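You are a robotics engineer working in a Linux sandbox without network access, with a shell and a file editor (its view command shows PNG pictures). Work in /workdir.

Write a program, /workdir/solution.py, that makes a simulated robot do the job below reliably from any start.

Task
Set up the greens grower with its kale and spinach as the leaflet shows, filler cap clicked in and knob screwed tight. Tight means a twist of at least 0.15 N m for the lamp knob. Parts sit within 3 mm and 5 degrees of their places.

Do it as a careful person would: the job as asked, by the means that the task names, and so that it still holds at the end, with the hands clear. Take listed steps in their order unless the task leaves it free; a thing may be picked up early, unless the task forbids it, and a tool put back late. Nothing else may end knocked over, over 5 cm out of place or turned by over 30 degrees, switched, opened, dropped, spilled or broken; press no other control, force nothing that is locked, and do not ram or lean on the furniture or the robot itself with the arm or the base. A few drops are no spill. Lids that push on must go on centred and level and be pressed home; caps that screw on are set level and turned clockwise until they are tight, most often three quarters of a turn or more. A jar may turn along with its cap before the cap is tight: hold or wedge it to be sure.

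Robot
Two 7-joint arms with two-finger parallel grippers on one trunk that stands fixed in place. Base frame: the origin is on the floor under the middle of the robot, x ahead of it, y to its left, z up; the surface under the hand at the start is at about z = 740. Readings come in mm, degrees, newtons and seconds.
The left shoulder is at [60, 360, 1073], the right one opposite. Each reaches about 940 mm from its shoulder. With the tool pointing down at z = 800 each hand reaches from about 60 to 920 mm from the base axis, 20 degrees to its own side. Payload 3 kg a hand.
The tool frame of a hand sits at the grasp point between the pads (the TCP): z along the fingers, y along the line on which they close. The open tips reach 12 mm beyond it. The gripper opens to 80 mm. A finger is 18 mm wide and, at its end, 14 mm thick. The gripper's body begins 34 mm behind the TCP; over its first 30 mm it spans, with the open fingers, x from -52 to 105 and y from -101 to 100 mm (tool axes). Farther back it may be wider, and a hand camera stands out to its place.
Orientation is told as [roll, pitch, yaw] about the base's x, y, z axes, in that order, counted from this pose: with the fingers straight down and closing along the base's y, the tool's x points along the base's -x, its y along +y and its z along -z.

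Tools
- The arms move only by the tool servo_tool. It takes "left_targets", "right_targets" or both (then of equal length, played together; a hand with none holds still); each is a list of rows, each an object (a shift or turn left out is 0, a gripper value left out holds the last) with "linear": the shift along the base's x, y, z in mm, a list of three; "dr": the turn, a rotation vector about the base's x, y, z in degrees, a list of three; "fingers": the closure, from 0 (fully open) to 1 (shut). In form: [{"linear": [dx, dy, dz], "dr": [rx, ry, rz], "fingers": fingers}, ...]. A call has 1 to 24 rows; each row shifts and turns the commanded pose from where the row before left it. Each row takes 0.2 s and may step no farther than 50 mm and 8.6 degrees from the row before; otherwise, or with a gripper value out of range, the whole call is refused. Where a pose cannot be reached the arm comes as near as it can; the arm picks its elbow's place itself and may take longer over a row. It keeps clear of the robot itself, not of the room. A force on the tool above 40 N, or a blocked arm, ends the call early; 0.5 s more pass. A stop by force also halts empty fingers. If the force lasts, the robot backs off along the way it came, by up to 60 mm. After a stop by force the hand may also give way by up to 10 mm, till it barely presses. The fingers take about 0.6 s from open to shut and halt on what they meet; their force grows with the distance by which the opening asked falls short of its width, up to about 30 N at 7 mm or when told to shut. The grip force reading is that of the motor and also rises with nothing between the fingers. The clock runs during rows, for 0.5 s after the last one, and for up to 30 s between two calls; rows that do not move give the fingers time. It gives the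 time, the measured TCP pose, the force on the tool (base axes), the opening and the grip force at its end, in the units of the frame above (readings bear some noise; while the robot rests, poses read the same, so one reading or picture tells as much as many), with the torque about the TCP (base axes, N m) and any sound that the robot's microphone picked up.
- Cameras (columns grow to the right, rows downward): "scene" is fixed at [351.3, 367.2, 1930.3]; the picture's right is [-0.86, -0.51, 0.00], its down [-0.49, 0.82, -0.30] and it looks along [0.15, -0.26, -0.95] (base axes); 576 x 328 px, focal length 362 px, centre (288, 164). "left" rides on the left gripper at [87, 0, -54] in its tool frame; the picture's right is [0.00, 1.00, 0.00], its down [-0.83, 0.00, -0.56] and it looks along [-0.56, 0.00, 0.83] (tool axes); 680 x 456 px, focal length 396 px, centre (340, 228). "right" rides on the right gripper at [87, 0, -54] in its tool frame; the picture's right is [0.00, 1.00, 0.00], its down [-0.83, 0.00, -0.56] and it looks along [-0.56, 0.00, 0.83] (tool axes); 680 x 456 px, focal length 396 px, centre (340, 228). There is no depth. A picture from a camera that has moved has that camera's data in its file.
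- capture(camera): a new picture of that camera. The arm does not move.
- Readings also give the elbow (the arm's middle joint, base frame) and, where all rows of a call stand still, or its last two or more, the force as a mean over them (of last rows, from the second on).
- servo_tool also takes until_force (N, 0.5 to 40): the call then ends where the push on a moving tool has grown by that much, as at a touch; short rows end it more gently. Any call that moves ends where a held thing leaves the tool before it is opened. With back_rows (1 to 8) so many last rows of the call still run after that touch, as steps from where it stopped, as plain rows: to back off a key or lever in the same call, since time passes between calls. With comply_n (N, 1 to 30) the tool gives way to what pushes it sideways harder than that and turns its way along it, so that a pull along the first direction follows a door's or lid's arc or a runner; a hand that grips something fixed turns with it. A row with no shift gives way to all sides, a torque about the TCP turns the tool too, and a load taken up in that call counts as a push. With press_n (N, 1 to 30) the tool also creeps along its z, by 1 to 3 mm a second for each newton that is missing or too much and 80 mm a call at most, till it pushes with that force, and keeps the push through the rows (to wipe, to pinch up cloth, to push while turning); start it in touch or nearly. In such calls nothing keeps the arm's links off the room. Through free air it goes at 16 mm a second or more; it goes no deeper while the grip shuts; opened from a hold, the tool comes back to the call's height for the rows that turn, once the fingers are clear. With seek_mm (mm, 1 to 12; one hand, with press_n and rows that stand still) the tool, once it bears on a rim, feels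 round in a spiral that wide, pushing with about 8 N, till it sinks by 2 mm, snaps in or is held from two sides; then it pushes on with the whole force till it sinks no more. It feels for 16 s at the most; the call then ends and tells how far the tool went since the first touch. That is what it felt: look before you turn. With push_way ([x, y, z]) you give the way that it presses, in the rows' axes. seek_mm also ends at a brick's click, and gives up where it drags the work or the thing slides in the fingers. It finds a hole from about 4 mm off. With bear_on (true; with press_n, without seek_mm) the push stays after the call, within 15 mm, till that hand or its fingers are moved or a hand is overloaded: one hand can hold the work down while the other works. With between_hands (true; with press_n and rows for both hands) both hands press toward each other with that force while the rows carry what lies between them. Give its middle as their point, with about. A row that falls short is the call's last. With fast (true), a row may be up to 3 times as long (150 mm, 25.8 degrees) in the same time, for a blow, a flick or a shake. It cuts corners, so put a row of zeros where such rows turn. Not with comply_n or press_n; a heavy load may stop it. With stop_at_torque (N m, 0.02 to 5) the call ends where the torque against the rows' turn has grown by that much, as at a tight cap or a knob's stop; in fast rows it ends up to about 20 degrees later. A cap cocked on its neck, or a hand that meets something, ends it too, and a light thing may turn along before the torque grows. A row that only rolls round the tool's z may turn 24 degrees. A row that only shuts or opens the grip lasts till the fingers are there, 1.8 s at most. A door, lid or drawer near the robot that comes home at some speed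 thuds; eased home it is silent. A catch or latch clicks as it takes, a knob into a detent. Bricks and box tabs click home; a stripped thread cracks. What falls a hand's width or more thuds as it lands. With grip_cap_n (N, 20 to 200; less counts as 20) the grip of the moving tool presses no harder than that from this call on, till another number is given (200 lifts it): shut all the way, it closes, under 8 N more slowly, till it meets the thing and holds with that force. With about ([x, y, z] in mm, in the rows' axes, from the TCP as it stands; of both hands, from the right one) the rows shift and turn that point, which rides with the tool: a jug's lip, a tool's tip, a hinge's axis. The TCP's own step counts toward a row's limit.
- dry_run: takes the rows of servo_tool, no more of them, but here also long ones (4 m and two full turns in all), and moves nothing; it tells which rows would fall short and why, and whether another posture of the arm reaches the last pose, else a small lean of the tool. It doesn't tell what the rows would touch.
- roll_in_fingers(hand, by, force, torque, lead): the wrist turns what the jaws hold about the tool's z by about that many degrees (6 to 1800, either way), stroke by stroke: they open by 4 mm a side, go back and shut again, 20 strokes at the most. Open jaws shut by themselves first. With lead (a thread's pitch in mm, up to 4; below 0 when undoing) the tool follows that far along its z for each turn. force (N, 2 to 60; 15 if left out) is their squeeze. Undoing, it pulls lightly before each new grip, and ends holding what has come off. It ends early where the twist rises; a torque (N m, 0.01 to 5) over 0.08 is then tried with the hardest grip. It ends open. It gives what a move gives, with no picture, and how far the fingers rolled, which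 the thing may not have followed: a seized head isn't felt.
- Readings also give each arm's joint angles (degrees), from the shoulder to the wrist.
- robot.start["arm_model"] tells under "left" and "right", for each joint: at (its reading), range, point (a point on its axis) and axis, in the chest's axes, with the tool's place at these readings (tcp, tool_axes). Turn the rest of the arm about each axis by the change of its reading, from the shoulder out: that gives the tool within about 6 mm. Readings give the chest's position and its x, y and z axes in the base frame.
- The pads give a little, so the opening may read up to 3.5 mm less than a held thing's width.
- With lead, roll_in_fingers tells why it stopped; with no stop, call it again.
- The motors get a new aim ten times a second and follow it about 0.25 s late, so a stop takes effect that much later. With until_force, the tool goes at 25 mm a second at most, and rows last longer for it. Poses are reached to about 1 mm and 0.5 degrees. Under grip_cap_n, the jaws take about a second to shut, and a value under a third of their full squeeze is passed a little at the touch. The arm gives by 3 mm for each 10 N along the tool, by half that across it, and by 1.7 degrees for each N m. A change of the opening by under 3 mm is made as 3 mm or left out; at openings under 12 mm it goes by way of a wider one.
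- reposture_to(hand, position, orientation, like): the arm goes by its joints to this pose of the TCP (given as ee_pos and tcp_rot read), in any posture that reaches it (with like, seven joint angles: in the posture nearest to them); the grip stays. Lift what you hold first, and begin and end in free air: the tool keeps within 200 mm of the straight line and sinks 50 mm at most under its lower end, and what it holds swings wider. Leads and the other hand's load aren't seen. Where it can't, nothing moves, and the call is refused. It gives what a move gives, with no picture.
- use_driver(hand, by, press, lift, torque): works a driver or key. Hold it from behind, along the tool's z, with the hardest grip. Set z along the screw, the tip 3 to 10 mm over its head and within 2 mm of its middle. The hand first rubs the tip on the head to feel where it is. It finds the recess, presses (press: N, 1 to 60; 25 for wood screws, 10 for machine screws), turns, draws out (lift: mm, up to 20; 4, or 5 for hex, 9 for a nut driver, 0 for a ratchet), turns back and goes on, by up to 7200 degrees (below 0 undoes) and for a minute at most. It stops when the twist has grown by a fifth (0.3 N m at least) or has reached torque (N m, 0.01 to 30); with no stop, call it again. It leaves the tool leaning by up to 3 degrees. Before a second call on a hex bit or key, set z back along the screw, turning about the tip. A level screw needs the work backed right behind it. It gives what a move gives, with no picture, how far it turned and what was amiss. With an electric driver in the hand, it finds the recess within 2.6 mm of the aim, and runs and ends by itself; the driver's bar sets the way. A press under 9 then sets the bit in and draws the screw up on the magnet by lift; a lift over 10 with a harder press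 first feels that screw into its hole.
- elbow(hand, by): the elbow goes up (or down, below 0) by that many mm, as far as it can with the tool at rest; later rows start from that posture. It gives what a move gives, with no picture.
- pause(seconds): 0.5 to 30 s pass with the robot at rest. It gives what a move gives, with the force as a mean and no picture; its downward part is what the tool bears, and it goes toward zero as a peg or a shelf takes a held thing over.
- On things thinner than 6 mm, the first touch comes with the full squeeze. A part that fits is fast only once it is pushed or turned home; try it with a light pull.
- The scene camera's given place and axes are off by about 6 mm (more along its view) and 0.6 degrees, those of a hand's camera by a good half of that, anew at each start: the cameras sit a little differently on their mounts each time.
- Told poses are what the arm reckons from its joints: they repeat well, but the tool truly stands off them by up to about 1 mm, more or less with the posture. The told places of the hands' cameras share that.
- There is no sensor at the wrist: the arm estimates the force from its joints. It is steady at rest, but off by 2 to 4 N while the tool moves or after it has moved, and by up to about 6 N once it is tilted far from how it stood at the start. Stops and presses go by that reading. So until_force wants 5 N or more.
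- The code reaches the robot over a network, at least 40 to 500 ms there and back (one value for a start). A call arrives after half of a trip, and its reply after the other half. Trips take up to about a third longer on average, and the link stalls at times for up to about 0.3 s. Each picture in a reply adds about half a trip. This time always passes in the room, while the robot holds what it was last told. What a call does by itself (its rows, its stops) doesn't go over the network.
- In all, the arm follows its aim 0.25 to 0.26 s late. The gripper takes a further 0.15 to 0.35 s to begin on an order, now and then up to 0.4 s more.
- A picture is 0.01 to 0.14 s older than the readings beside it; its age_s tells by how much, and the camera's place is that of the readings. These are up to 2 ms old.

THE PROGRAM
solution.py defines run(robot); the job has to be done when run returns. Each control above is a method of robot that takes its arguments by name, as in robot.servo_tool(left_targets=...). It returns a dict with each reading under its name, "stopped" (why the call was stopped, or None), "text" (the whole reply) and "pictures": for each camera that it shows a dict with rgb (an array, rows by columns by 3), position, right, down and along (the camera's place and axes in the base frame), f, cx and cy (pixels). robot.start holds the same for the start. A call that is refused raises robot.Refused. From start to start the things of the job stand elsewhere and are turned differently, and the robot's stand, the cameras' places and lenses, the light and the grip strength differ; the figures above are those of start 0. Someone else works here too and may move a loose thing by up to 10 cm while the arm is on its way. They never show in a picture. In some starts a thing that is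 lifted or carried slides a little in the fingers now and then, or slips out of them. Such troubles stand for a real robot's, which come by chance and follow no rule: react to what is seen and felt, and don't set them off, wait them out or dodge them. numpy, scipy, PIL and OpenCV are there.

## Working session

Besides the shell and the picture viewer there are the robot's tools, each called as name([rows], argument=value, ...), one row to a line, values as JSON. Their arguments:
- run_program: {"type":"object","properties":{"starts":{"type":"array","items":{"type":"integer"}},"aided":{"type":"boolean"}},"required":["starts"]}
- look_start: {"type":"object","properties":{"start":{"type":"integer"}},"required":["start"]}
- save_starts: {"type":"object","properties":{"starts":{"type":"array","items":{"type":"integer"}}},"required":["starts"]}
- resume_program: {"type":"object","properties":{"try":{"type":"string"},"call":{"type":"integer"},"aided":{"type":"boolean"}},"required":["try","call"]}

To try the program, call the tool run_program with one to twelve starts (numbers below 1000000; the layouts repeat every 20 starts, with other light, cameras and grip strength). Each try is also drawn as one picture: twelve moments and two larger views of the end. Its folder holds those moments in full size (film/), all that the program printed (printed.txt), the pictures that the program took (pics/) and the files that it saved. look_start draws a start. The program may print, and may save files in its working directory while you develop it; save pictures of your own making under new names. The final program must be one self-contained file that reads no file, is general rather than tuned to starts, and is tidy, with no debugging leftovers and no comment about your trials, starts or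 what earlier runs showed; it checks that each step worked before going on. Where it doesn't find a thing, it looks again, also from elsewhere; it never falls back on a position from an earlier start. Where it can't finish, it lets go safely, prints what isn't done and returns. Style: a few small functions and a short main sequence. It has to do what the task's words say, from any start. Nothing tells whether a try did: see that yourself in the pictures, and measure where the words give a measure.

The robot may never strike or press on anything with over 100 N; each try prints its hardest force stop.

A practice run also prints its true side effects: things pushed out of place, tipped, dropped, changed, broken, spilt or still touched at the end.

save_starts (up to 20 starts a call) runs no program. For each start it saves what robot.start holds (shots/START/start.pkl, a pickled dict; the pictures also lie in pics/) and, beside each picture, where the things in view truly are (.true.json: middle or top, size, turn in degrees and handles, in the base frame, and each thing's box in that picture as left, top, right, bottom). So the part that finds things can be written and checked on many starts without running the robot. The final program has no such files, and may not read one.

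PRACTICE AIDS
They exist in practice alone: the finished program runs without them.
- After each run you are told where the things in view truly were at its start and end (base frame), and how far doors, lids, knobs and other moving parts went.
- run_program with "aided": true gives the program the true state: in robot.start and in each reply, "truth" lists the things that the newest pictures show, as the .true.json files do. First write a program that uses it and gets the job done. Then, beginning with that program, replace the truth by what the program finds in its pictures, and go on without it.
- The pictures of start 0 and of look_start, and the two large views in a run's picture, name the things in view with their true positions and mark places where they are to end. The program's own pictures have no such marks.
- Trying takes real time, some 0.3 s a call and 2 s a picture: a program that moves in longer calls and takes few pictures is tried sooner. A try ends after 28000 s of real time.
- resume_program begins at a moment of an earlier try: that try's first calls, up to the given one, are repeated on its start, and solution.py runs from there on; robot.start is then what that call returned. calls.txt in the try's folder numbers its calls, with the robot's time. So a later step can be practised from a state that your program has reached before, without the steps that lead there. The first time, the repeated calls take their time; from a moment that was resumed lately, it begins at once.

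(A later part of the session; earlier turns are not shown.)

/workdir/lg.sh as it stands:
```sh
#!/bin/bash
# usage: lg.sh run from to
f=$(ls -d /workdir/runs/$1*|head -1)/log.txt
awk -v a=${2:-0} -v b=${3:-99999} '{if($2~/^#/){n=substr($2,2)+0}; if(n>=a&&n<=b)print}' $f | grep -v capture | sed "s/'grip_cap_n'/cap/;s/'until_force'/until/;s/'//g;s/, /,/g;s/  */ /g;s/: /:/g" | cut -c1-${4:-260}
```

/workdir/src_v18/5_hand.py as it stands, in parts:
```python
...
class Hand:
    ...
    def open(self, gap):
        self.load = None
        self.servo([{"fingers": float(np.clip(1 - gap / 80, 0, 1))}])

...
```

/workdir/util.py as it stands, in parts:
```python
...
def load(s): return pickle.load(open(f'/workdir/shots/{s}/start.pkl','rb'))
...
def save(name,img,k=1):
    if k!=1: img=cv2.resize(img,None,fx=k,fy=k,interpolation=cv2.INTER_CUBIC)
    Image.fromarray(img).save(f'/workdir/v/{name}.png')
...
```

run_program(starts=[140,141,142,144,145,147])

```text
start 140: the program ran to its end; ended at 1240 s after 564 calls; force stops 0; side effects: none; picture: runs/046_start140/film.png
truly, at the start (base frame, mm): grower tank middle [565.0, 81.0, 775.0], turned 164.0 degrees; water pump middle [762.0, -115.0, 771.0], turned -111.0 degrees; planting deck middle [722.0, 420.0, 765.0], turned -85.0 degrees; net basket middle [543.0, -132.0, 774.0], turned -90.0 degrees; kale plug middle [662.0, -82.0, 765.0], turned 172.0 degrees; clear dome middle [678.0, -142.0, 767.0], turned -127.0 degrees; net basket middle [564.0, -215.0, 774.0], turned 15.0 degrees; kale plug middle [617.0, -132.0, 773.0], turned -90.0 degrees; clear dome middle [696.0, -213.0, 767.0], turned -76.0 degrees; net basket middle [543.0, -276.0, 774.0], turned -90.0 degrees; spinach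 plug middle [713.0, -364.0, 773.0], turned 5.0 degrees; clear dome middle [674.0, -311.0, 767.0], turned 98.0 degrees; net basket middle [349.0, -187.0, 766.0], turned -85.0 degrees; spinach plug middle [620.0, -171.0, 773.0], turned -93.0 degrees; clear dome middle [818.0, -327.0, 764.0], turned -176.0 degrees; water gauge middle [763.0, -348.0, 784.0], turned -90.0 degrees
truly, at the end (base frame, mm): grower tank middle [565.0, 81.0, 775.0], turned 164.0 degrees; planting deck middle [571.0, 99.0, 820.0], turned 164.0 degrees; net basket middle [595.0, 73.0, 801.0], turned -74.0 degrees; kale plug middle [653.0, 56.0, 804.0], turned -145.0 degrees; clear dome middle [595.0, 73.0, 837.0], turned -152.0 degrees; net basket middle [537.0, 91.0, 801.0], turned 40.0 degrees; kale plug middle [594.0, 73.0, 804.0], turned -106.0 degrees; clear dome middle [536.0, 91.0, 837.0], turned -138.0 degrees; net basket middle [652.0, 57.0, 801.0], turned -55.0 degrees; spinach plug middle [537.0, 90.0, 804.0], turned 56.0 degrees; clear dome middle [652.0, 57.0, 837.0], turned 121.0 degrees; net basket middle [479.0, 107.0, 801.0], turned -70.0 degrees; spinach plug middle [478.0, 107.0, 804.0], turned -71.0 degrees; clear dome middle [479.0, 107.0, 837.0], turned -152.0 degrees; water gauge middle [657.0, 109.0, 795.0], turned -26.0 degrees; lamp post middle [548.0, 26.0, 863.0], turned 74.0 degrees
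Trying the post again, as a dome has left its place.
Trying the post again, as the post is not where it was.

start 141: the program ran to its end; ended at 889 s after 467 calls; force stops 0; side effects: none; picture: runs/046_start141/film.png
truly, at the start (base frame, mm): grower tank middle [570.0, 8.0, 775.0], turned 177.0 degrees; water pump middle [726.0, -159.0, 771.0], turned -93.0 degrees; planting deck middle [679.0, 343.0, 765.0], turned -94.0 degrees; net basket middle [493.0, -182.0, 774.0], turned -90.0 degrees; kale plug middle [544.0, -315.0, 773.0], turned 11.0 degrees; clear dome middle [641.0, -182.0, 767.0], turned -90.0 degrees; net basket middle [493.0, -254.0, 774.0], turned -90.0 degrees; kale plug middle [578.0, -133.0, 765.0], turned -118.0 degrees; clear dome middle [641.0, -254.0, 767.0], turned -90.0 degrees; net basket middle [493.0, -326.0, 774.0], turned -90.0 degrees; spinach plug middle [494.0, -462.0, 751.0], turned 157.0 degrees; clear dome middle [641.0, -326.0, 767.0], turned -90.0 degrees; net basket middle [412.0, -252.0, 766.0], turned 133.0 degrees; spinach plug middle [567.0, -254.0, 773.0], turned -90.0 degrees; clear dome middle [599.0, -397.0, 767.0], turned 57.0 degrees; water gauge middle [713.0, -398.0, 784.0], turned -90.0 degrees
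truly, at the end (base frame, mm): grower tank middle [570.0, 8.0, 775.0], turned 177.0 degrees; planting deck middle [572.0, 27.0, 820.0], turned 177.0 degrees; net basket middle [661.0, 3.0, 801.0], turned -73.0 degrees; kale plug middle [601.0, 5.0, 804.0], turned 51.0 degrees; clear dome middle [601.0, 7.0, 837.0], turned -93.0 degrees; net basket middle [601.0, 6.0, 801.0], turned -66.0 degrees; kale plug middle [661.0, 3.0, 804.0], turned -102.0 degrees; clear dome middle [540.0, 10.0, 837.0], turned -96.0 degrees; net basket middle [540.0, 10.0, 801.0], turned -55.0 degrees; spinach plug middle [480.0, 14.0, 804.0], turned -174.0 degrees; clear dome middle [481.0, 14.0, 837.0], turned -54.0 degrees; net basket middle [481.0, 14.0, 801.0], turned 148.0 degrees; spinach plug middle [540.0, 10.0, 804.0], turned -64.0 degrees; clear dome middle [660.0, 4.0, 837.0], turned 53.0 degrees; water gauge middle [654.0, 55.0, 795.0], turned 2.0 degrees; lamp post middle [566.0, -50.0, 863.0], turned -3.0 degrees

start 142: the program ran to its end; ended at 828 s after 442 calls; force stops 0; side effects: none; picture: runs/046_start142/film.png
truly, at the start (base frame, mm): grower tank middle [581.0, 153.0, 775.0], turned -159.0 degrees; water pump middle [713.0, -32.0, 771.0], turned -90.0 degrees; planting deck middle [674.0, 437.0, 765.0], turned -91.0 degrees; net basket middle [493.0, -32.0, 774.0], turned -90.0 degrees; kale plug middle [704.0, -204.0, 773.0], turned -179.0 degrees; clear dome middle [641.0, -32.0, 767.0], turned -90.0 degrees; net basket middle [493.0, -104.0, 774.0], turned -90.0 degrees; kale plug middle [561.0, -1.0, 773.0], turned -4.0 degrees; clear dome middle [641.0, -104.0, 767.0], turned -90.0 degrees; net basket middle [493.0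, -176.0, 774.0], turned -90.0 degrees; spinach plug middle [749.0, -274.0, 773.0], turned 89.0 degrees; clear dome middle [641.0, -176.0, 767.0], turned -90.0 degrees; net basket middle [460.0, -264.0, 774.0], turned -25.0 degrees; spinach plug middle [578.0, -62.0, 773.0], turned 27.0 degrees; clear dome middle [581.0, -251.0, 767.0], turned -107.0 degrees; water gauge middle [713.0, -248.0, 784.0], turned -90.0 degrees
truly, at the end (base frame, mm): grower tank middle [523.0, 133.0, 775.0], turned -158.0 degrees; planting deck middle [517.0, 150.0, 820.0], turned -158.0 degrees; net basket middle [551.0, 144.0, 801.0], turned -89.0 degrees; kale plug middle [552.0, 143.0, 804.0], turned 163.0 degrees; clear dome middle [551.0, 144.0, 837.0], turned -68.0 degrees; net basket middle [607.0, 166.0, 801.0], turned -80.0 degrees; kale plug middle [606.0, 165.0, 804.0], turned 14.0 degrees; clear dome middle [495.0, 121.0, 837.0], turned -68.0 degrees; net basket middle [495.0, 122.0, 801.0], turned -68.0 degrees; spinach plug middle [438.0, 101.0, 804.0], turned 120.0 degrees; clear dome middle [439.0, 100.0, 837.0], turned -58.0 degrees; net basket middle [439.0, 100.0, 801.0], turned 6.0 degrees; spinach plug middle [494.0, 122.0, 804.0], turned 38.0 degrees; clear dome middle [607.0, 166.0, 837.0], turned -54.0 degrees; lamp post middle [544.0, 79.0, 863.0], turned -158.0 degrees; lamp hood middle [530.0, 116.0, 941.0], turned -160.0 degrees

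start 144: the program ran to its end; ended at 910 s after 465 calls; force stops 0; side effects: none; picture: runs/046_start144/film.png
truly, at the start (base frame, mm): grower tank middle [584.0, 53.0, 775.0], turned -8.0 degrees; water pump middle [763.0, -132.0, 771.0], turned -90.0 degrees; planting deck middle [733.0, 404.0, 765.0], turned -93.0 degrees; net basket middle [543.0, -132.0, 774.0], turned -90.0 degrees; kale plug middle [637.0, -135.0, 773.0], turned -55.0 degrees; clear dome middle [691.0, -132.0, 767.0], turned -90.0 degrees; net basket middle [543.0, -204.0, 774.0], turned -90.0 degrees; kale plug middle [624.0, -198.0, 773.0], turned -137.0 degrees; clear dome middle [691.0, -204.0, 767.0], turned -90.0 degrees; net basket middle [542.0, -296.0, 774.0], turned -116.0 degrees; spinach plug middle [626.0, -379.0, 773.0], turned -104.0 degrees; clear dome middle [691.0, -276.0, 767.0], turned -90.0 degrees; net basket middle [508.0, -375.0, 774.0], turned 156.0 degrees; spinach plug middle [639.0, -320.0, 773.0], turned -115.0 degrees; clear dome middle [686.0, -379.0, 767.0], turned -59.0 degrees; water gauge middle [763.0, -348.0, 784.0], turned -90.0 degrees
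truly, at the end (base frame, mm): grower tank middle [582.0, 50.0, 775.0], turned -8.0 degrees; planting deck middle [580.0, 33.0, 820.0], turned -8.0 degrees; net basket middle [553.0, 55.0, 801.0], turned -88.0 degrees; kale plug middle [494.0, 63.0, 804.0], turned -26.0 degrees; clear dome middle [672.0, 38.0, 837.0], turned -119.0 degrees; net basket middle [613.0, 46.0, 801.0], turned -54.0 degrees; kale plug middle [553.0, 54.0, 804.0], turned -123.0 degrees; clear dome middle [553.0, 55.0, 837.0], turned -99.0 degrees; net basket middle [494.0, 63.0, 801.0], turned -76.0 degrees; spinach plug middle [672.0, 38.0, 804.0], turned -75.0 degrees; clear dome middle [613.0, 46.0, 837.0], turned -67.0 degrees; net basket middle [672.0, 38.0, 801.0], turned -171.0 degrees; spinach plug middle [612.0, 45.0, 804.0], turned -95.0 degrees; clear dome middle [494.0, 63.0, 837.0], turned -28.0 degrees; lamp post middle [591.0, 108.0, 863.0], turned -98.0 degrees; lamp hood middle [586.0, 69.0, 941.0], turned -8.0 degrees
Trying the basket again, as the fingers missed the basket.

start 145: the program ran to its end; ended at 1327 s after 553 calls; force stops 0; side effects: none; picture: runs/046_start145/film.png
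truly, at the start (base frame, mm): grower tank middle [693.0, 100.0, 775.0], turned -17.0 degrees; water pump middle [813.0, -82.0, 771.0], turned -90.0 degrees; planting deck middle [774.0, 429.0, 765.0], turned -90.0 degrees; net basket middle [615.0, -84.0, 774.0], turned 166.0 degrees; kale plug middle [667.0, -226.0, 773.0], turned -90.0 degrees; clear dome middle [741.0, -82.0, 767.0], turned -90.0 degrees; net basket middle [593.0, -154.0, 774.0], turned -90.0 degrees; kale plug middle [669.0, -92.0, 773.0], turned 96.0 degrees; clear dome middle [741.0, -154.0, 767.0], turned -90.0 degrees; net basket middle [593.0, -226.0, 774.0], turned -90.0 degrees; spinach plug middle [653.0, -345.0, 765.0], turned 146.0 degrees; clear dome middle [741.0, -226.0, 767.0], turned -90.0 degrees; net basket middle [482.0, -260.0, 766.0], turned 66.0 degrees; spinach plug middle [648.0, -166.0, 773.0], turned 158.0 degrees; clear dome middle [740.0, -324.0, 767.0], turned 174.0 degrees; water gauge middle [813.0, -298.0, 784.0], turned -90.0 degrees
truly, at the end (base frame, mm): grower tank middle [606.0, 82.0, 775.0], turned -5.0 degrees; planting deck middle [605.0, 64.0, 820.0], turned -5.0 degrees; net basket middle [637.0, 79.0, 801.0], turned 170.0 degrees; kale plug middle [576.0, 85.0, 804.0], turned -89.0 degrees; clear dome middle [697.0, 73.0, 837.0], turned -35.0 degrees; net basket middle [517.0, 91.0, 801.0], turned -53.0 degrees; kale plug middle [517.0, 90.0, 804.0], turned 132.0 degrees; clear dome middle [577.0, 86.0, 837.0], turned -175.0 degrees; net basket middle [577.0, 86.0, 801.0], turned -66.0 degrees; spinach plug middle [697.0, 75.0, 804.0], turned -178.0 degrees; clear dome middle [637.0, 79.0, 837.0], turned -67.0 degrees; net basket middle [697.0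, 74.0, 801.0], turned 101.0 degrees; spinach plug middle [636.0, 79.0, 804.0], turned 173.0 degrees; clear dome middle [517.0, 91.0, 837.0], turned -152.0 degrees; lamp post middle [611.0, 140.0, 863.0], turned 175.0 degrees; lamp hood middle [607.0, 101.0, 941.0], turned -6.0 degrees
Trying the kale plug again, as the plug is not where it was.
Trying the post again, as the post slipped out.

start 147: the program ran to its end; ended at 923 s after 460 calls; force stops 0; side effects: none; picture: runs/046_start147/film.png
truly, at the start (base frame, mm): grower tank middle [687.0, 60.0, 775.0], turned 176.0 degrees; water pump middle [775.0, -75.0, 767.0], turned 174.0 degrees; planting deck middle [720.0, 314.0, 765.0], turned -89.0 degrees; net basket middle [543.0, -132.0, 774.0], turned -90.0 degrees; kale plug middle [642.0, -267.0, 773.0], turned 80.0 degrees; clear dome middle [691.0, -132.0, 767.0], turned -90.0 degrees; net basket middle [543.0, -204.0, 774.0], turned -90.0 degrees; kale plug middle [633.0, -150.0, 773.0], turned 15.0 degrees; clear dome middle [691.0, -204.0, 767.0], turned -90.0 degrees; net basket middle [523.0, -281.0, 774.0], turned 95.0 degrees; spinach plug middle [833.0, -301.0, 751.0], turned 112.0 degrees; clear dome middle [691.0, -276.0, 767.0], turned -90.0 degrees; net basket middle [452.0, -235.0, 766.0], turned -169.0 degrees; spinach plug middle [596.0, -264.0, 773.0], turned -127.0 degrees; clear dome middle [691.0, -348.0, 767.0], turned -90.0 degrees; water gauge middle [763.0, -348.0, 784.0], turned -90.0 degrees
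truly, at the end (base frame, mm): grower tank middle [623.0, 22.0, 775.0], turned -174.0 degrees; planting deck middle [621.0, 41.0, 820.0], turned -174.0 degrees; net basket middle [653.0, 25.0, 801.0], turned -65.0 degrees; clear dome middle [653.0, 25.0, 837.0], turned -104.0 degrees; net basket middle [712.0, 32.0, 801.0], turned -82.0 degrees; kale plug middle [653.0, 26.0, 804.0], turned 16.0 degrees; clear dome middle [713.0, 32.0, 837.0], turned -107.0 degrees; net basket middle [593.0, 20.0, 801.0], turned 109.0 degrees; spinach plug middle [533.0, 15.0, 804.0], turned 175.0 degrees; clear dome middle [533.0, 14.0, 837.0], turned -56.0 degrees; net basket middle [534.0, 14.0, 801.0], turned -139.0 degrees; spinach plug middle [592.0, 19.0, 804.0], turned -113.0 degrees; clear dome middle [592.0, 20.0, 837.0], turned -107.0 degrees; water gauge middle [697.0, 82.0, 795.0], turned -4.0 degrees; lamp post middle [628.0, -36.0, 863.0], turned 6.0 degrees; lamp hood middle [626.0, 3.0, 941.0], turned -176.0 degrees
```

```bash
cd /workdir; cat fin2.py; python3 fin2.py 046_start140 046_start141 046_start142 046_start144 046_start145 046_start147; ls runs/046_start140; tail -30 runs/046_start140/printed.txt | cut -c1-300
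```

```text
import sys,glob,os
from PIL import Image,ImageDraw
ds=sorted(f for p in sys.argv[1:] for f in glob.glob(f'runs/{p}*'))
W=Image.new('RGB',(600*3,402*((len(ds)+2)//3)))
for i,d in enumerate(ds):
    f=sorted(glob.glob(d+'/pics/*.png'),key=lambda f:int(os.path.basename(f).split('_')[0]))[-1]
    t=Image.open(f).convert('RGB').resize((600,402));ImageDraw.Draw(t).text((4,2),d,fill=(255,255,0));W.paste(t,(600*(i%3),402*(i//3)))
W.save('v/b.png')
calls.txt
film
film.png
pics
printed.txt
solution.py
Trying the post again, as a dome has left its place.
Trying the post again, as the post is not where it was.
```

View /workdir/runs/046_start140/film.png

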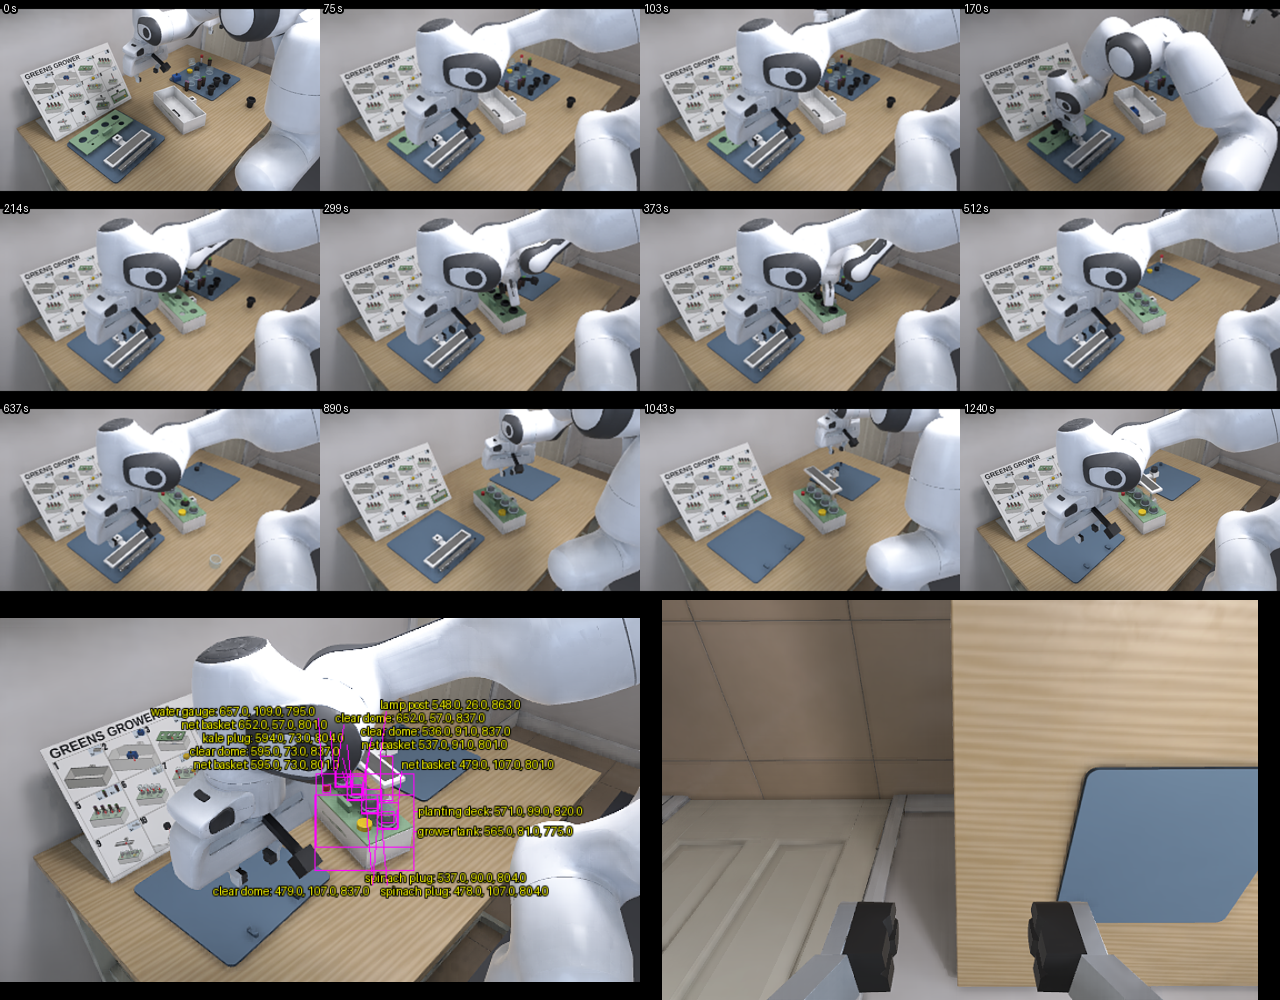

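View /workdir/v/b.png

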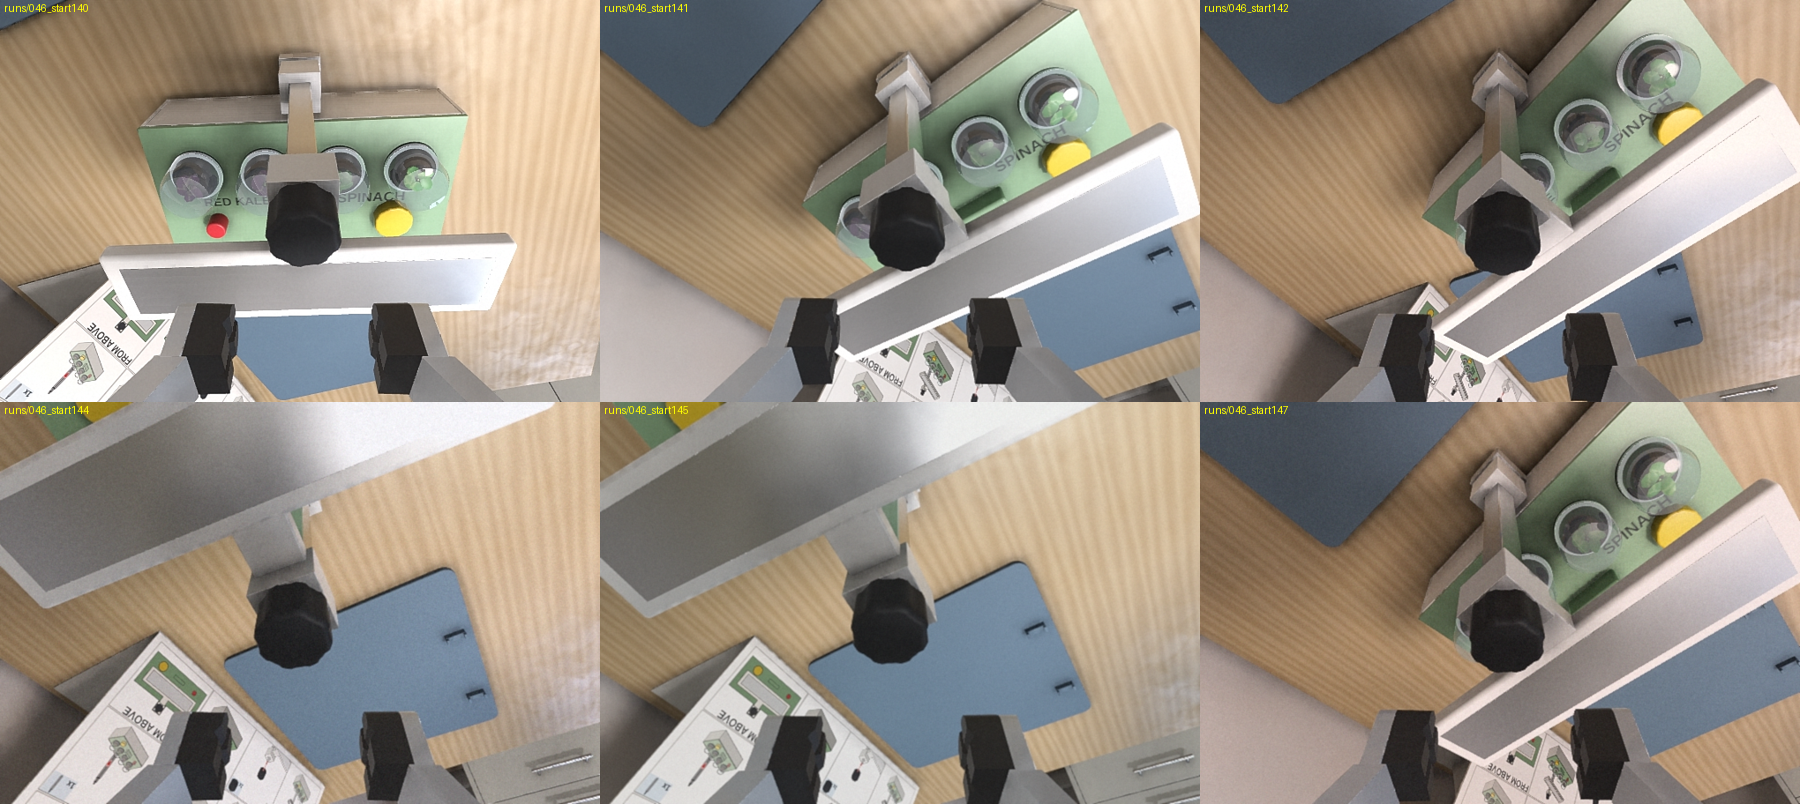

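```bash
cd /workdir; head -3 runs/046_start140/calls.txt | cut -c1-300; awk '{print}' runs/046_start140/calls.txt | sed -n 335,425p | cut -c1-170; ls runs/046_start140/pics | grep png | tr '\n' ' '
```

```text
1 1.9 s reposture_to
2 4.2 s reposture_to
3 4.5 s capture
335 550.0 s reposture_to
336 550.2 s capture
337 551.7 s servo_tool
338 552.0 s capture
339 553.3 s servo_tool
340 555.6 s servo_tool
341 558.3 s servo_tool
342 560.5 s servo_tool
343 562.1 s servo_tool
344 562.3 s capture
345 563.6 s servo_tool
346 566.9 s reposture_to
347 569.5 s reposture_to
348 571.3 s servo_tool
349 571.5 s capture
350 574.6 s reposture_to
351 574.8 s capture
352 578.9 s reposture_to
353 581.9 s reposture_to
354 583.5 s servo_tool
355 583.8 s capture
356 586.8 s reposture_to
357 587.0 s capture
358 594.0 s reposture_to
359 594.2 s capture
360 599.2 s reposture_to
361 599.4 s capture
362 602.6 s reposture_to
363 602.9 s capture
364 619.9 s reposture_to
365 620.2 s capture
366 623.2 s reposture_to
367 623.5 s capture
368 626.9 s reposture_to
369 627.2 s capture
370 632.2 s reposture_to
371 632.4 s capture
372 636.7 s reposture_to
373 636.9 s capture
374 654.9 s reposture_to
375 655.1 s capture
376 657.3 s reposture_to
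377 657.5 s capture
378 660.6 s reposture_to
379 660.9 s capture
380 664.5 s reposture_to
381 664.7 s capture
382 667.6 s reposture_to
383 667.8 s capture
384 671.1 s reposture_to
385 671.3 s capture
386 675.0 s reposture_to
387 675.2 s capture
388 708.5 s reposture_to
389 708.7 s capture
390 711.7 s reposture_to
391 711.9 s capture
392 714.8 s reposture_to
393 715.1 s capture
394 750.7 s reposture_to
395 752.1 s servo_tool
396 753.4 s servo_tool
397 753.6 s capture
398 754.7 s servo_tool
399 756.7 s servo_tool
400 758.7 s servo_tool
401 760.1 s servo_tool
402 761.6 s servo_tool
403 766.9 s reposture_to
404 768.5 s servo_tool
405 770.7 s servo_tool
406 771.8 s servo_tool
407 773.2 s servo_tool
408 774.9 s servo_tool
409 779.0 s reposture_to
410 780.4 s servo_tool
411 780.6 s capture
412 783.3 s reposture_to
413 783.6 s capture
414 788.0 s reposture_to
415 788.2 s capture
416 800.8 s reposture_to
417 802.2 s servo_tool
418 803.5 s servo_tool
419 803.8 s capture
420 804.9 s servo_tool
421 806.8 s servo_tool
422 809.0 s servo_tool
423 810.3 s servo_tool
424 811.8 s servo_tool
425 815.9 s reposture_to
000_left.png 000_right.png 000_scene.png 003_left.png 006_left.png 008_left.png 011_left.png 014_left.png 017_left.png 019_left.png 022_left.png 026_right.png 029_right.png 032_right.png 034_right.png 037_right.png 039_right.png 042_right.png 044_right.png 049_right.png 057_right.png 059_right.png 065_right.png 070_left.png 073_left.png 077_left.png 085_left.png 087_left.png 093_left.png 100_right.png 108_right.png 110_right.png 116_right.png 121_right.png 129_right.png 131_right.png 137_right.png 142_right.png 150_right.png 152_right.png 158_right.png 163_right.png 171_right.png 173_right.png 179_right.png 184_right.png 191_right.png 194_right.png 199_right.png 204_right.png 212_right.png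 214_right.png 219_right.png 225_right.png 232_right.png 234_right.png 240_right.png 245_right.png 252_right.png 254_right.png 260_right.png 265_right.png 273_right.png 275_right.png 280_right.png 285_right.png 293_right.png 295_right.png 300_right.png 305_right.png 313_right.png 315_right.png 320_right.png 325_right.png 333_right.png 335_right.png 340_right.png 346_right.png 353_right.png 355_right.png 360_right.png 366_right.png 373_right.png 375_right.png 381_right.png 387_left.png 389_left.png 393_right.png 395_right.png 397_right.png 399_right.png 402_right.png 404_right.png 406_right.png 408_right.png 410_right.png 413_right.png 415_right.png 417_right.png 419_right.png 421_right.png 423_right.png 426_right.png 428_right.png 431_right.png 434_right.png 436_right.png 441_right.png 455_right.png 457_right.png 459_right.png 464_right.png 478_right.png 480_right.png 482_right.png 487_right.png 494_right.png 496_right.png 501_right.png 505_left.png 507_left.png 511_left.png 516_left.png 518_left.png 520_left.png 522_left.png 524_left.png 526_left.png 529_left.png 531_left.png 533_left.png 535_left.png 539_left.png 551_right.png 563_left.png 565_left.png 567_left.png 569_left.png 573_left.png 580_left.png 582_left.png 587_left.png 594_right.png 601_right.png 603_right.png 613_right.png 
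```

```bash
cd /workdir; python3 - <<'E'
from PIL import Image,ImageDraw
import json
d='runs/046_start140/pics/'
ns=['340_right','353_right','355_right','360_right','366_right','373_right','375_right','381_right','387_left','389_left','393_right','395_right']
W=Image.new('RGB',(450*4,302*3))
for i,n in enumerate(ns):
    t=Image.open(d+n+'.png').convert('RGB').resize((450,302));ImageDraw.Draw(t).text((4,2),n,fill=(255,255,0));W.paste(t,(450*(i%4),302*(i//4)))
W.save('v/a.png')
E
```

```text
(no output)
```

View /workdir/v/a.png

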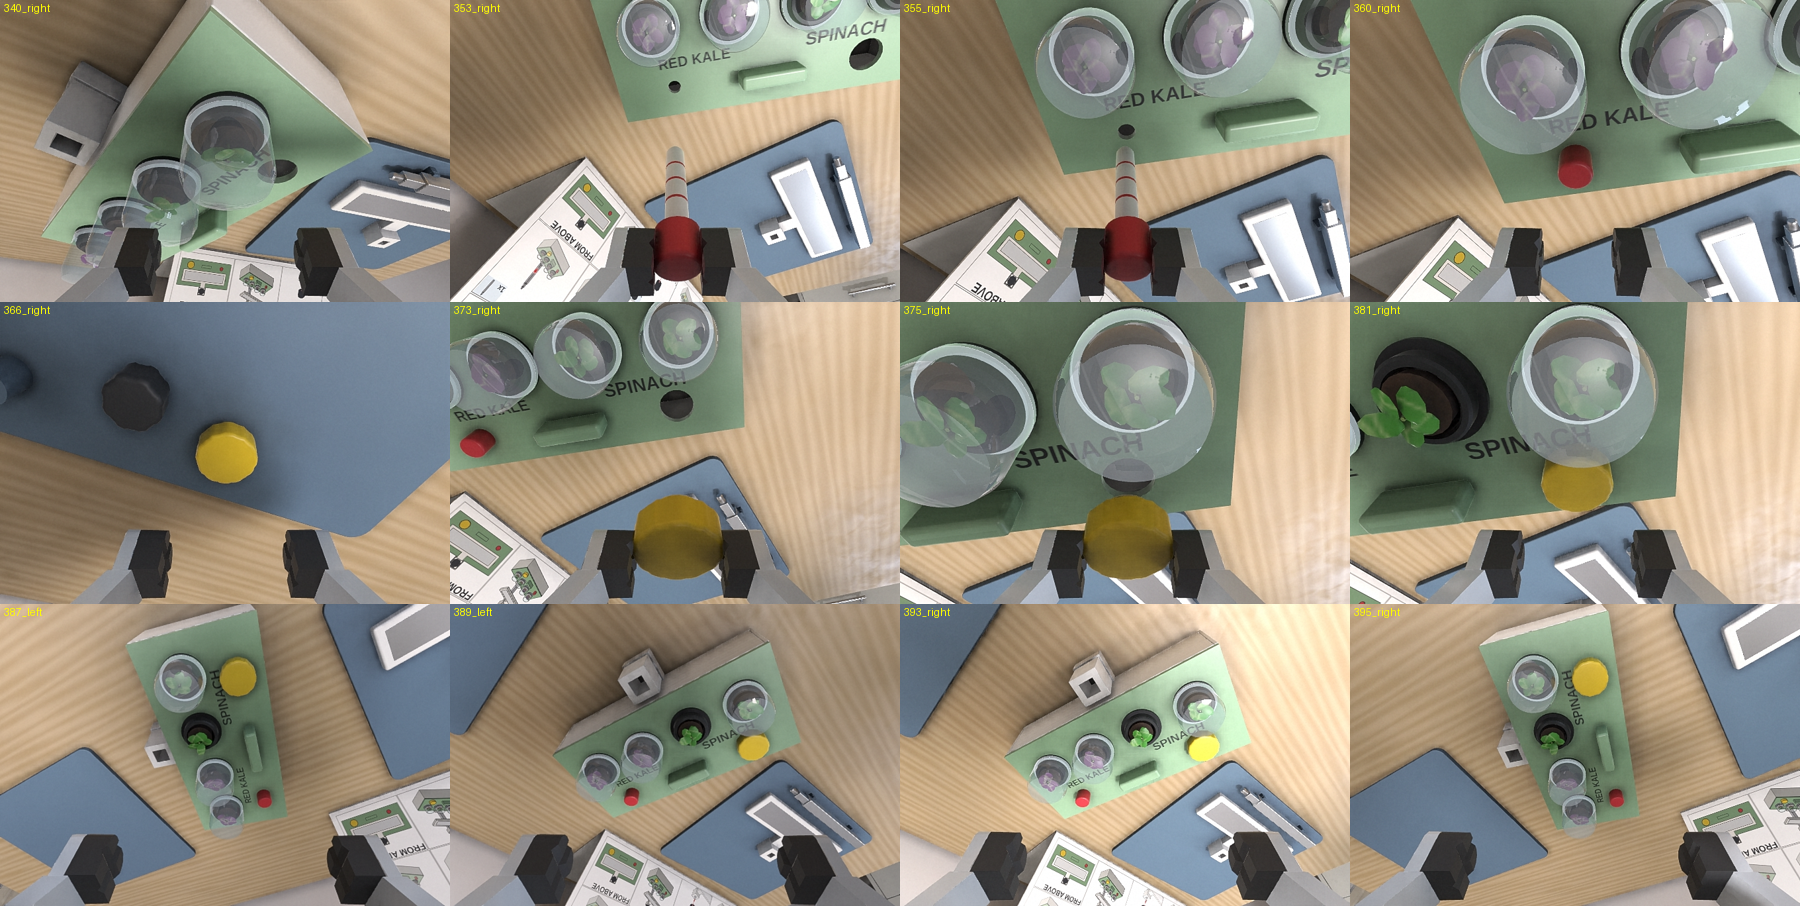

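```bash
cd /workdir; grep -l "dome has left" runs/*/printed.txt; echo; cat runs/0[34]*/printed.txt | sed 's/.*again, as//' | sort | uniq -c | sort -rn | head -40; ls -d runs/0[34]* | wc -l
```

```text
runs/033_start111/printed.txt
runs/034_start111/printed.txt
runs/046_start140/printed.txt

     11  the dome is not where it was.
     10  there is no way to fit the kale plug.
      9  no dome is in sight.
      8  the fingers touched something above the pump.
      4 EXC KeyError('upto')
      4  the gauge slipped out.
      4  the fingers missed the basket.
      4  the arm finds no way.
      3 right_elbow: [244.1, -328.9, 1341.0]
      3 left_tcp_rot: [0.0, -0.1, 0.2]
      3 left_joint angles: [-28.7, -31.6, -0.6, 151.3, -0.4, 60.2, -28.9]
      3 left_finger_gap: 22.1
      3 left_elbow: [-24.1, 315.0, 1385.0]
      3 left_ee_pos: [380.4, 540.0, 1060.2]
      3  there is no way to fit the gauge.
      3  the tank is not where it was.
      3  the dome slipped out.
      3  a dome has left its place.
      2 stopped the gauge slipped out
      2 right_tcp_rot: [0.2, 0.0, 8.4]
      2 right_mean force: [0.01, -0.57, -1.33]
      2 right_joint angles: [9.4, 20.2, 0.4, 138.8, 0.2, 20.9, 1.2]
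      2 right_finger_gap: 0.0
      2 right_ee_pos: [542.3, -276.8, 805.0]
      2 right joints allow a turn about the tool's z of: [160.0, -250.0]
      2 left_finger_force: 0.0
      2 chest position: [-0.1, -0.1, 1072.9]
      2 chest axes: [[1.0, 0.0, 0.0], [0.0, 1.0, 0.0], [0.0, 0.0, 1.0]] None
      2  the pump slipped out.
      2  the pump lies another way round.
      2  the pump is not where it was.
      2  the filler cap is not where it was.
      2  the basket is not where it was.
      2  no gauge is in sight.
      1 time_s: 187.8
      1 time_s: 186.1
      1 time_s: 184.5
      1 stopped no dome is in sight
      1 start [373.4, 116.2, 763.1] [-0.1, 44.9, 175.6] [-2.3, -2.2, 0.0] 53.5 0.1 None 
      1 shut [373.4, 116.3, 763.3] [0.0, 45.4, 175.6] [-1.3, -2.4, 0.1] 0.0 20.3 None 
43
```

```bash
cd /workdir; ls runs/046_start140/film; python3 - <<'E'
import json
for n in ['375_right','381_right']:
    print(json.load(open(f'runs/046_start140/pics/{n}.json')))
E
for r in 040_start146 040_start148 040_start136; do n=$(grep "STEP 15" runs/$r/log.txt | awk '{print $NF}'); ./lg.sh $r $((n+9)) $((n+20)) 220 | grep -v " fit "; done
```

```text
00_0s.png
01_75s.png
02_103s.png
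03_170s.png
04_214s.png
05_299s.png
06_373s.png
07_512s.png
08_637s.png
09_890s.png
10_1043s.png
11_1240s.png
{'position': [465.6, 75.7, 912.1], 'right': [-0.8987, 0.4387, 0.001], 'down': [0.3606, 0.7373, 0.5713], 'along': [0.25, 0.5138, -0.8207], 'f': 396.2, 'cx': 340.0, 'cy': 228.0, 'age_s': 0.052}
{'position': [465.3, 76.3, 918.6], 'right': [-0.8981, 0.4398, -0.0003], 'down': [0.3599, 0.7356, 0.5739], 'along': [0.2527, 0.5153, -0.8189], 'f': 396.2, 'cx': 340.0, 'cy': 228.0, 'age_s': 0.048}
696 #395 servo r {n:3,d:[0.0,0.0,30.0]} [712.9,-53.6,799.2] [0.1,-0.1,20.4] F [0.4,1.9,-2.0] g 31.9 25.2 
697 #396 servo r {n:4,d:[0.0,0.0,144.7]} [712.3,-53.1,944.5] [0.1,0.0,20.4] F [2.4,1.4,-0.5] g 31.9 24.8 
699 #397 repos r {} [411.6,213.4,943.9] [0.2,0.2,81.0] F [2.3,0.9,-0.6] g 31.9 24.5 
701 #399 servo r {n:3,d:[0.3,0.4,-85.5]} [412.0,212.8,858.2] [-0.1,-0.1,80.8] F [1.3,1.3,-0.6] g 31.9 25.1 
703 #401 servo r {n:2,d:[0.2,-0.3,-17.9]} [412.1,213.1,841.2] [-0.1,-0.1,80.8] F [1.3,1.6,-0.4] g 31.9 24.8 
705 #402 servo r {until:6,n:12,d:[0.0,0.0,-23.3]} [412.3,213.3,831.5] [-0.1,-0.1,80.8] F [1.0,1.4,1.0] g 31.9 25.0 STOP row 7 (right hand):force 
705 depth filler cap [-0.1 0.17 1.8 ]
707 #403 servo r {press_n:26,n:10,d:[0,0,0]} [412.1,213.1,829.9] [-0.1,-0.3,81.3] F [-4.9,-8.7,25.2] g 31.9 25.3 heard:snap
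709 #404 servo r {n:1,d:[0,0,0],f:0.48} [412.9,213.7,829.7] [0.0,-0.1,81.3] F [1.1,0.8,-0.2] g 42.0 0.1 
711 #405 servo r {n:4,d:[0.0,0.0,50.0]} [412.7,213.0,866.7] [0.0,-0.2,81.3] F [1.2,1.0,-2.0] g 42.0 0.0 
711 seated filler cap [-0.1 0.2 0.2] 0.8 0.95 0.72
711 STEP 16 post after call 406
739 #436 servo r {n:3,d:[0.0,0.0,30.0]} [813.9,-103.2,799.2] [0.0,0.0,19.6] F [0.8,0.8,-1.6] g 31.9 33.3 
740 #437 servo r {n:4,d:[0.0,0.0,145.0]} [813.3,-103.2,944.0] [0.0,0.1,19.6] F [2.4,0.5,-0.8] g 31.9 34.2 
743 #438 repos r {} [406.1,184.3,944.8] [0.1,0.1,94.2] F [0.1,0.7,-0.2] g 31.7 34.2 
744 #440 servo r {n:3,d:[-0.1,0.5,-86.0]} [406.3,185.2,858.5] [0.0,0.1,94.1] F [0.6,-0.1,-0.5] g 31.7 34.0 
746 #442 servo r {n:2,d:[-0.0,-0.0,-17.9]} [406.3,185.6,840.8] [0.0,0.1,94.1] F [0.6,0.2,0.7] g 31.7 34.1 
748 #443 servo r {until:6,n:12,d:[0.0,0.0,-23.3]} [406.1,185.3,832.0] [0.1,0.2,94.1] F [1.1,1.3,1.4] g 31.7 34.7 STOP row 6 (right hand):force 
748 depth filler cap [-0.07 0.33 2.85]
751 #444 servo r {press_n:26,n:10,d:[0,0,0]} [405.7,185.4,830.5] [0.1,0.0,94.1] F [-6.4,-7.9,26.2] g 31.7 34.3 heard:snap
752 #445 servo r {n:1,d:[0,0,0],f:0.48} [405.7,185.2,830.4] [0.1,0.1,94.2] F [0.9,0.5,0.4] g 41.8 0.0 
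754 #446 servo r {n:4,d:[0.0,0.0,50.0]} [406.5,185.3,868.1] [0.1,0.1,94.2] F [-0.1,1.3,0.7] g 41.8 0.0 
754 seated filler cap [0.7 0.6 0.2] 0.5 0.94 0.57
754 STEP 16 post after call 447
744 #380 servo r {cap:200,n:2,d:[0,0,0],f:1.0} [712.0,-54.2,769.6] [-0.1,0.0,28.5] F [0.5,-0.2,1.6] g 31.9 32.8 
746 #381 servo r {n:3,d:[0.0,0.0,30.0]} [711.9,-54.5,799.6] [-0.1,0.0,28.5] F [-0.1,0.3,-1.5] g 31.9 32.0 
748 #382 servo r {n:4,d:[0.0,0.0,144.7]} [711.5,-54.7,944.2] [-0.1,0.1,28.5] F [0.6,-1.1,1.0] g 31.9 33.0 
750 #383 repos r {} [423.4,130.2,944.7] [-0.1,-0.2,10.1] F [1.4,-1.9,-0.6] g 31.9 33.0 
753 #385 servo r {n:3,d:[-0.2,0.0,-85.9]} [423.7,129.7,858.8] [-0.3,0.0,9.7] F [-0.5,-0.6,2.3] g 31.9 32.5 
755 #387 servo r {n:2,d:[0.2,-0.6,-17.9]} [423.6,129.5,841.6] [-0.3,0.0,9.6] F [0.2,-0.1,1.6] g 31.9 32.6 
757 #388 servo r {until:6,n:12,d:[0.0,0.0,-23.3]} [424.1,129.9,831.1] [-0.3,0.0,9.6] F [0.4,-0.7,1.4] g 31.9 32.9 STOP row 9 (right hand):force 
757 depth filler cap [0.27 0.72 1.8 ]
760 #389 servo r {press_n:26,n:10,d:[0,0,0]} [424.6,130.8,830.0] [-0.1,-0.3,9.7] F [-5.1,-6.5,25.2] g 31.9 33.1 heard:snap
763 #390 servo r {n:1,d:[0,0,0],f:0.48} [424.5,130.5,829.9] [-0.1,-0.3,9.7] F [-0.1,-0.5,1.0] g 41.8 0.0 
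764 #391 servo r {n:4,d:[0.0,0.0,50.0]} [423.9,129.2,867.5] [-0.1,-0.3,9.6] F [1.0,-0.5,0.5] g 41.8 0.0 
```

```bash
cd /workdir; grep -nE "STEP|MISHAP|seated dome|RECOVER" runs/033_start111/log.txt | sed -n 10,45p; n=$(grep "STEP 14" runs/033_start111/log.txt | head -1| awk '{print $NF}'); ./lg.sh 033_start111 $((n+8)) $((n+45)) 200 | grep -v " fit "
```

```text
32:692 seated dome [-0.1  0.2  0.1] 0.7 0.82 0.54
33:692 seated dome [-0.8 -0.8  0.7] 0.0 0.82 0.65
86:865 STEP 12 dome after call 511
87:865 MISHAP no dome is in sight
88:865 RECOVER 511 after call 511
101:915 seated dome [ 0.3 -1.3 -0.8] 0.6 0.54 0.17
102:915 seated dome [-0. -0. -0.] 0.4 0.82 0.75
103:915 seated dome [ 0.   0.4 -0.1] 0.6 0.84 0.53
104:915 seated dome [-1.  -0.4  0.2] 0.1 0.86 0.66
157:1095 MISHAP no dome is in sight
158:1095 RECOVER 569 after call 569
171:1144 seated dome [ 0.3 -1.4 -0.8] 0.7 0.53 0.17
172:1144 seated dome [-0.  -0.  -0.2] 0.5 0.83 0.74
173:1144 seated dome [ 0.1  0.3 -0.1] 0.6 0.85 0.53
174:1144 seated dome [-0.8 -0.3  0.1] 0.1 0.85 0.65
248:1367 MISHAP no dome is in sight
249:1367 RECOVER 645 after call 645
262:1417 seated dome [ 0.1 -1.3 -0.6] 0.6 0.52 0.17
263:1417 seated dome [-0.1  0.   0.1] 0.2 0.84 0.74
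264:1417 seated dome [0.  0.3 0. ] 0.5 0.86 0.52
265:1417 seated dome [-0.7 -0.7  0.5] 0.1 0.83 0.65
359:1678 MISHAP no dome is in sight
360:1678 RECOVER 739 after call 739
373:1728 seated dome [ 0.2 -1.5 -0.7] 0.7 0.55 0.16
374:1728 seated dome [ 0.  -0.  -0.1] 0.3 0.82 0.75
375:1728 seated dome [ 0.1  0.3 -0.1] 0.6 0.84 0.52
376:1728 seated dome [-0.8 -0.5  0.3] 0.1 0.85 0.65
472:1992 MISHAP no dome is in sight
473:1992 RECOVER 835 after call 835
486:2042 seated dome [ 0.2 -1.3 -0.9] 0.6 0.54 0.17
487:2042 seated dome [ 0.   0.  -0.1] 0.3 0.84 0.75
488:2042 seated dome [ 0.1  0.3 -0.1] 0.5 0.83 0.51
489:2042 seated dome [-0.9 -0.4  0.1] 0.1 0.84 0.65
579:2286 MISHAP no dome is in sight
580:2286 RECOVER 925 after call 925
593:2335 seated dome [ 0.1 -1.2 -1. ] 0.5 0.52 0.16
```

```bash
cd /workdir; cp solution.py final_v18.py; cat > solution.py <<'E'
def run(robot):
    def s(r): print(r['right_ee_pos'],r['right_tcp_rot'],r['right_wrist_force'],r['right_finger_gap'],r['stopped'],r['text'].partition('heard')[2])
    s(robot.start);robot.capture(camera='right');robot.capture(camera='scene')
    s(robot.servo_tool(right_targets=[{}]*10,press_n=26,push_way=[0,0,-1]));robot.capture(camera='right');robot.capture(camera='scene')
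    s(robot.servo_tool(right_targets=[{'fingers':0.48}]));robot.capture(camera='right')
    s(robot.servo_tool(right_targets=[{'linear':[0,0,12.5]}]*4));robot.capture(camera='right')
E
```

```text
(no output)
```

resume_program(try="046_start140", call=340)

```text
start 140: the program ran to its end; ended at 564 s after 9 calls; force stops 0; side effects: none; picture: runs/047_start140/film.png
truly, at the start (base frame, mm): grower tank middle [565.0, 81.0, 775.0], turned 164.0 degrees; water pump middle [762.0, -115.0, 771.0], turned -111.0 degrees; planting deck middle [722.0, 420.0, 765.0], turned -85.0 degrees; net basket middle [543.0, -132.0, 774.0], turned -90.0 degrees; kale plug middle [662.0, -82.0, 765.0], turned 172.0 degrees; clear dome middle [678.0, -142.0, 767.0], turned -127.0 degrees; net basket middle [564.0, -215.0, 774.0], turned 15.0 degrees; kale plug middle [617.0, -132.0, 773.0], turned -90.0 degrees; clear dome middle [696.0, -213.0, 767.0], turned -76.0 degrees; net basket middle [543.0, -276.0, 774.0], turned -90.0 degrees; spinach plug middle [713.0, -364.0, 773.0], turned 5.0 degrees; clear dome middle [674.0, -311.0, 767.0], turned 98.0 degrees; net basket middle [349.0, -187.0, 766.0], turned -85.0 degrees; spinach plug middle [620.0, -171.0, 773.0], turned -93.0 degrees; clear dome middle [818.0, -327.0, 764.0], turned -176.0 degrees; water gauge middle [763.0, -348.0, 784.0], turned -90.0 degrees
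truly, at the end (base frame, mm): grower tank middle [565.0, 81.0, 775.0], turned 164.0 degrees; planting deck middle [571.0, 99.0, 820.0], turned 164.0 degrees; net basket middle [595.0, 73.0, 801.0], turned -74.0 degrees; clear dome middle [595.0, 73.0, 837.0], turned -152.0 degrees; net basket middle [537.0, 90.0, 801.0], turned 40.0 degrees; clear dome middle [272.0, 234.0, 759.0], turned 140.0 degrees; spinach plug middle [538.0, 89.0, 804.0], turned 56.0 degrees; net basket middle [479.0, 107.0, 801.0], turned -70.0 degrees; spinach plug middle [478.0, 107.0, 804.0], turned -71.0 degrees; clear dome middle [479.0, 107.0, 837.0], turned -152.0 degrees; water gauge middle [657.0, 109.0, 795.0], turned -26.0 degrees; lamp post middle [510.0, 405.0, 763.0], turned 27.0 degrees; lamp hood middle [592.0, 409.0, 760.0], turned -85.0 degrees; filler cap middle [503.0, 153.0, 818.0], turned 16.0 degrees; slate blue board middle [637.0, 413.0, 749.0], turned -85.0 degrees; slate blue board middle [655.0, -240.0, 754.0], turned -90.0 degrees
[503.2, 153.7, 833.0] [0.1, -0.5, 64.0] [-0.3, 0.6, -1.4] 31.9 stopped in row 8 (right hand): the force on the tool changed by as much as was asked; the commanded pose now lies on the row's line, as far along as the tool got 
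[503.2, 153.8, 830.7] [0.0, -0.8, 63.9] [-9.2, -9.4, 25.4] 31.9 None : snap
[503.2, 153.7, 830.7] [0.0, -0.7, 63.9] [-1.1, 0.7, -1.2] 41.9 None 
[503.1, 154.0, 866.4] [0.0, -0.7, 63.9] [-0.6, 1.0, 0.2] 41.9 None
```

```bash
cd /workdir; ls runs/047_start140/pics runs/047_start140/film; python3 - <<'E'
from PIL import Image,ImageDraw
import glob,os
fs=sorted(glob.glob('runs/047_start140/pics/*right.png'))[-4:]
W=Image.new('RGB',(680*2,456*2))
for i,n in enumerate(fs):
    t=Image.open(n).convert('RGB');ImageDraw.Draw(t).text((4,2),n,fill=(255,255,0));W.paste(t,(680*(i%2),456*(i//2)))
W.save('v/a.png')
E
```

```text
runs/047_start140/film:
00_0s.png
01_39s.png
02_81s.png
03_128s.png
04_161s.png
05_191s.png
06_241s.png
07_284s.png
08_353s.png
09_436s.png
10_512s.png
11_564s.png

runs/047_start140/pics:
379_right.json
379_right.png
380_scene.json
380_scene.png
382_right.json
382_right.png
383_scene.json
383_scene.png
385_right.json
385_right.png
387_right.json
387_right.png
```

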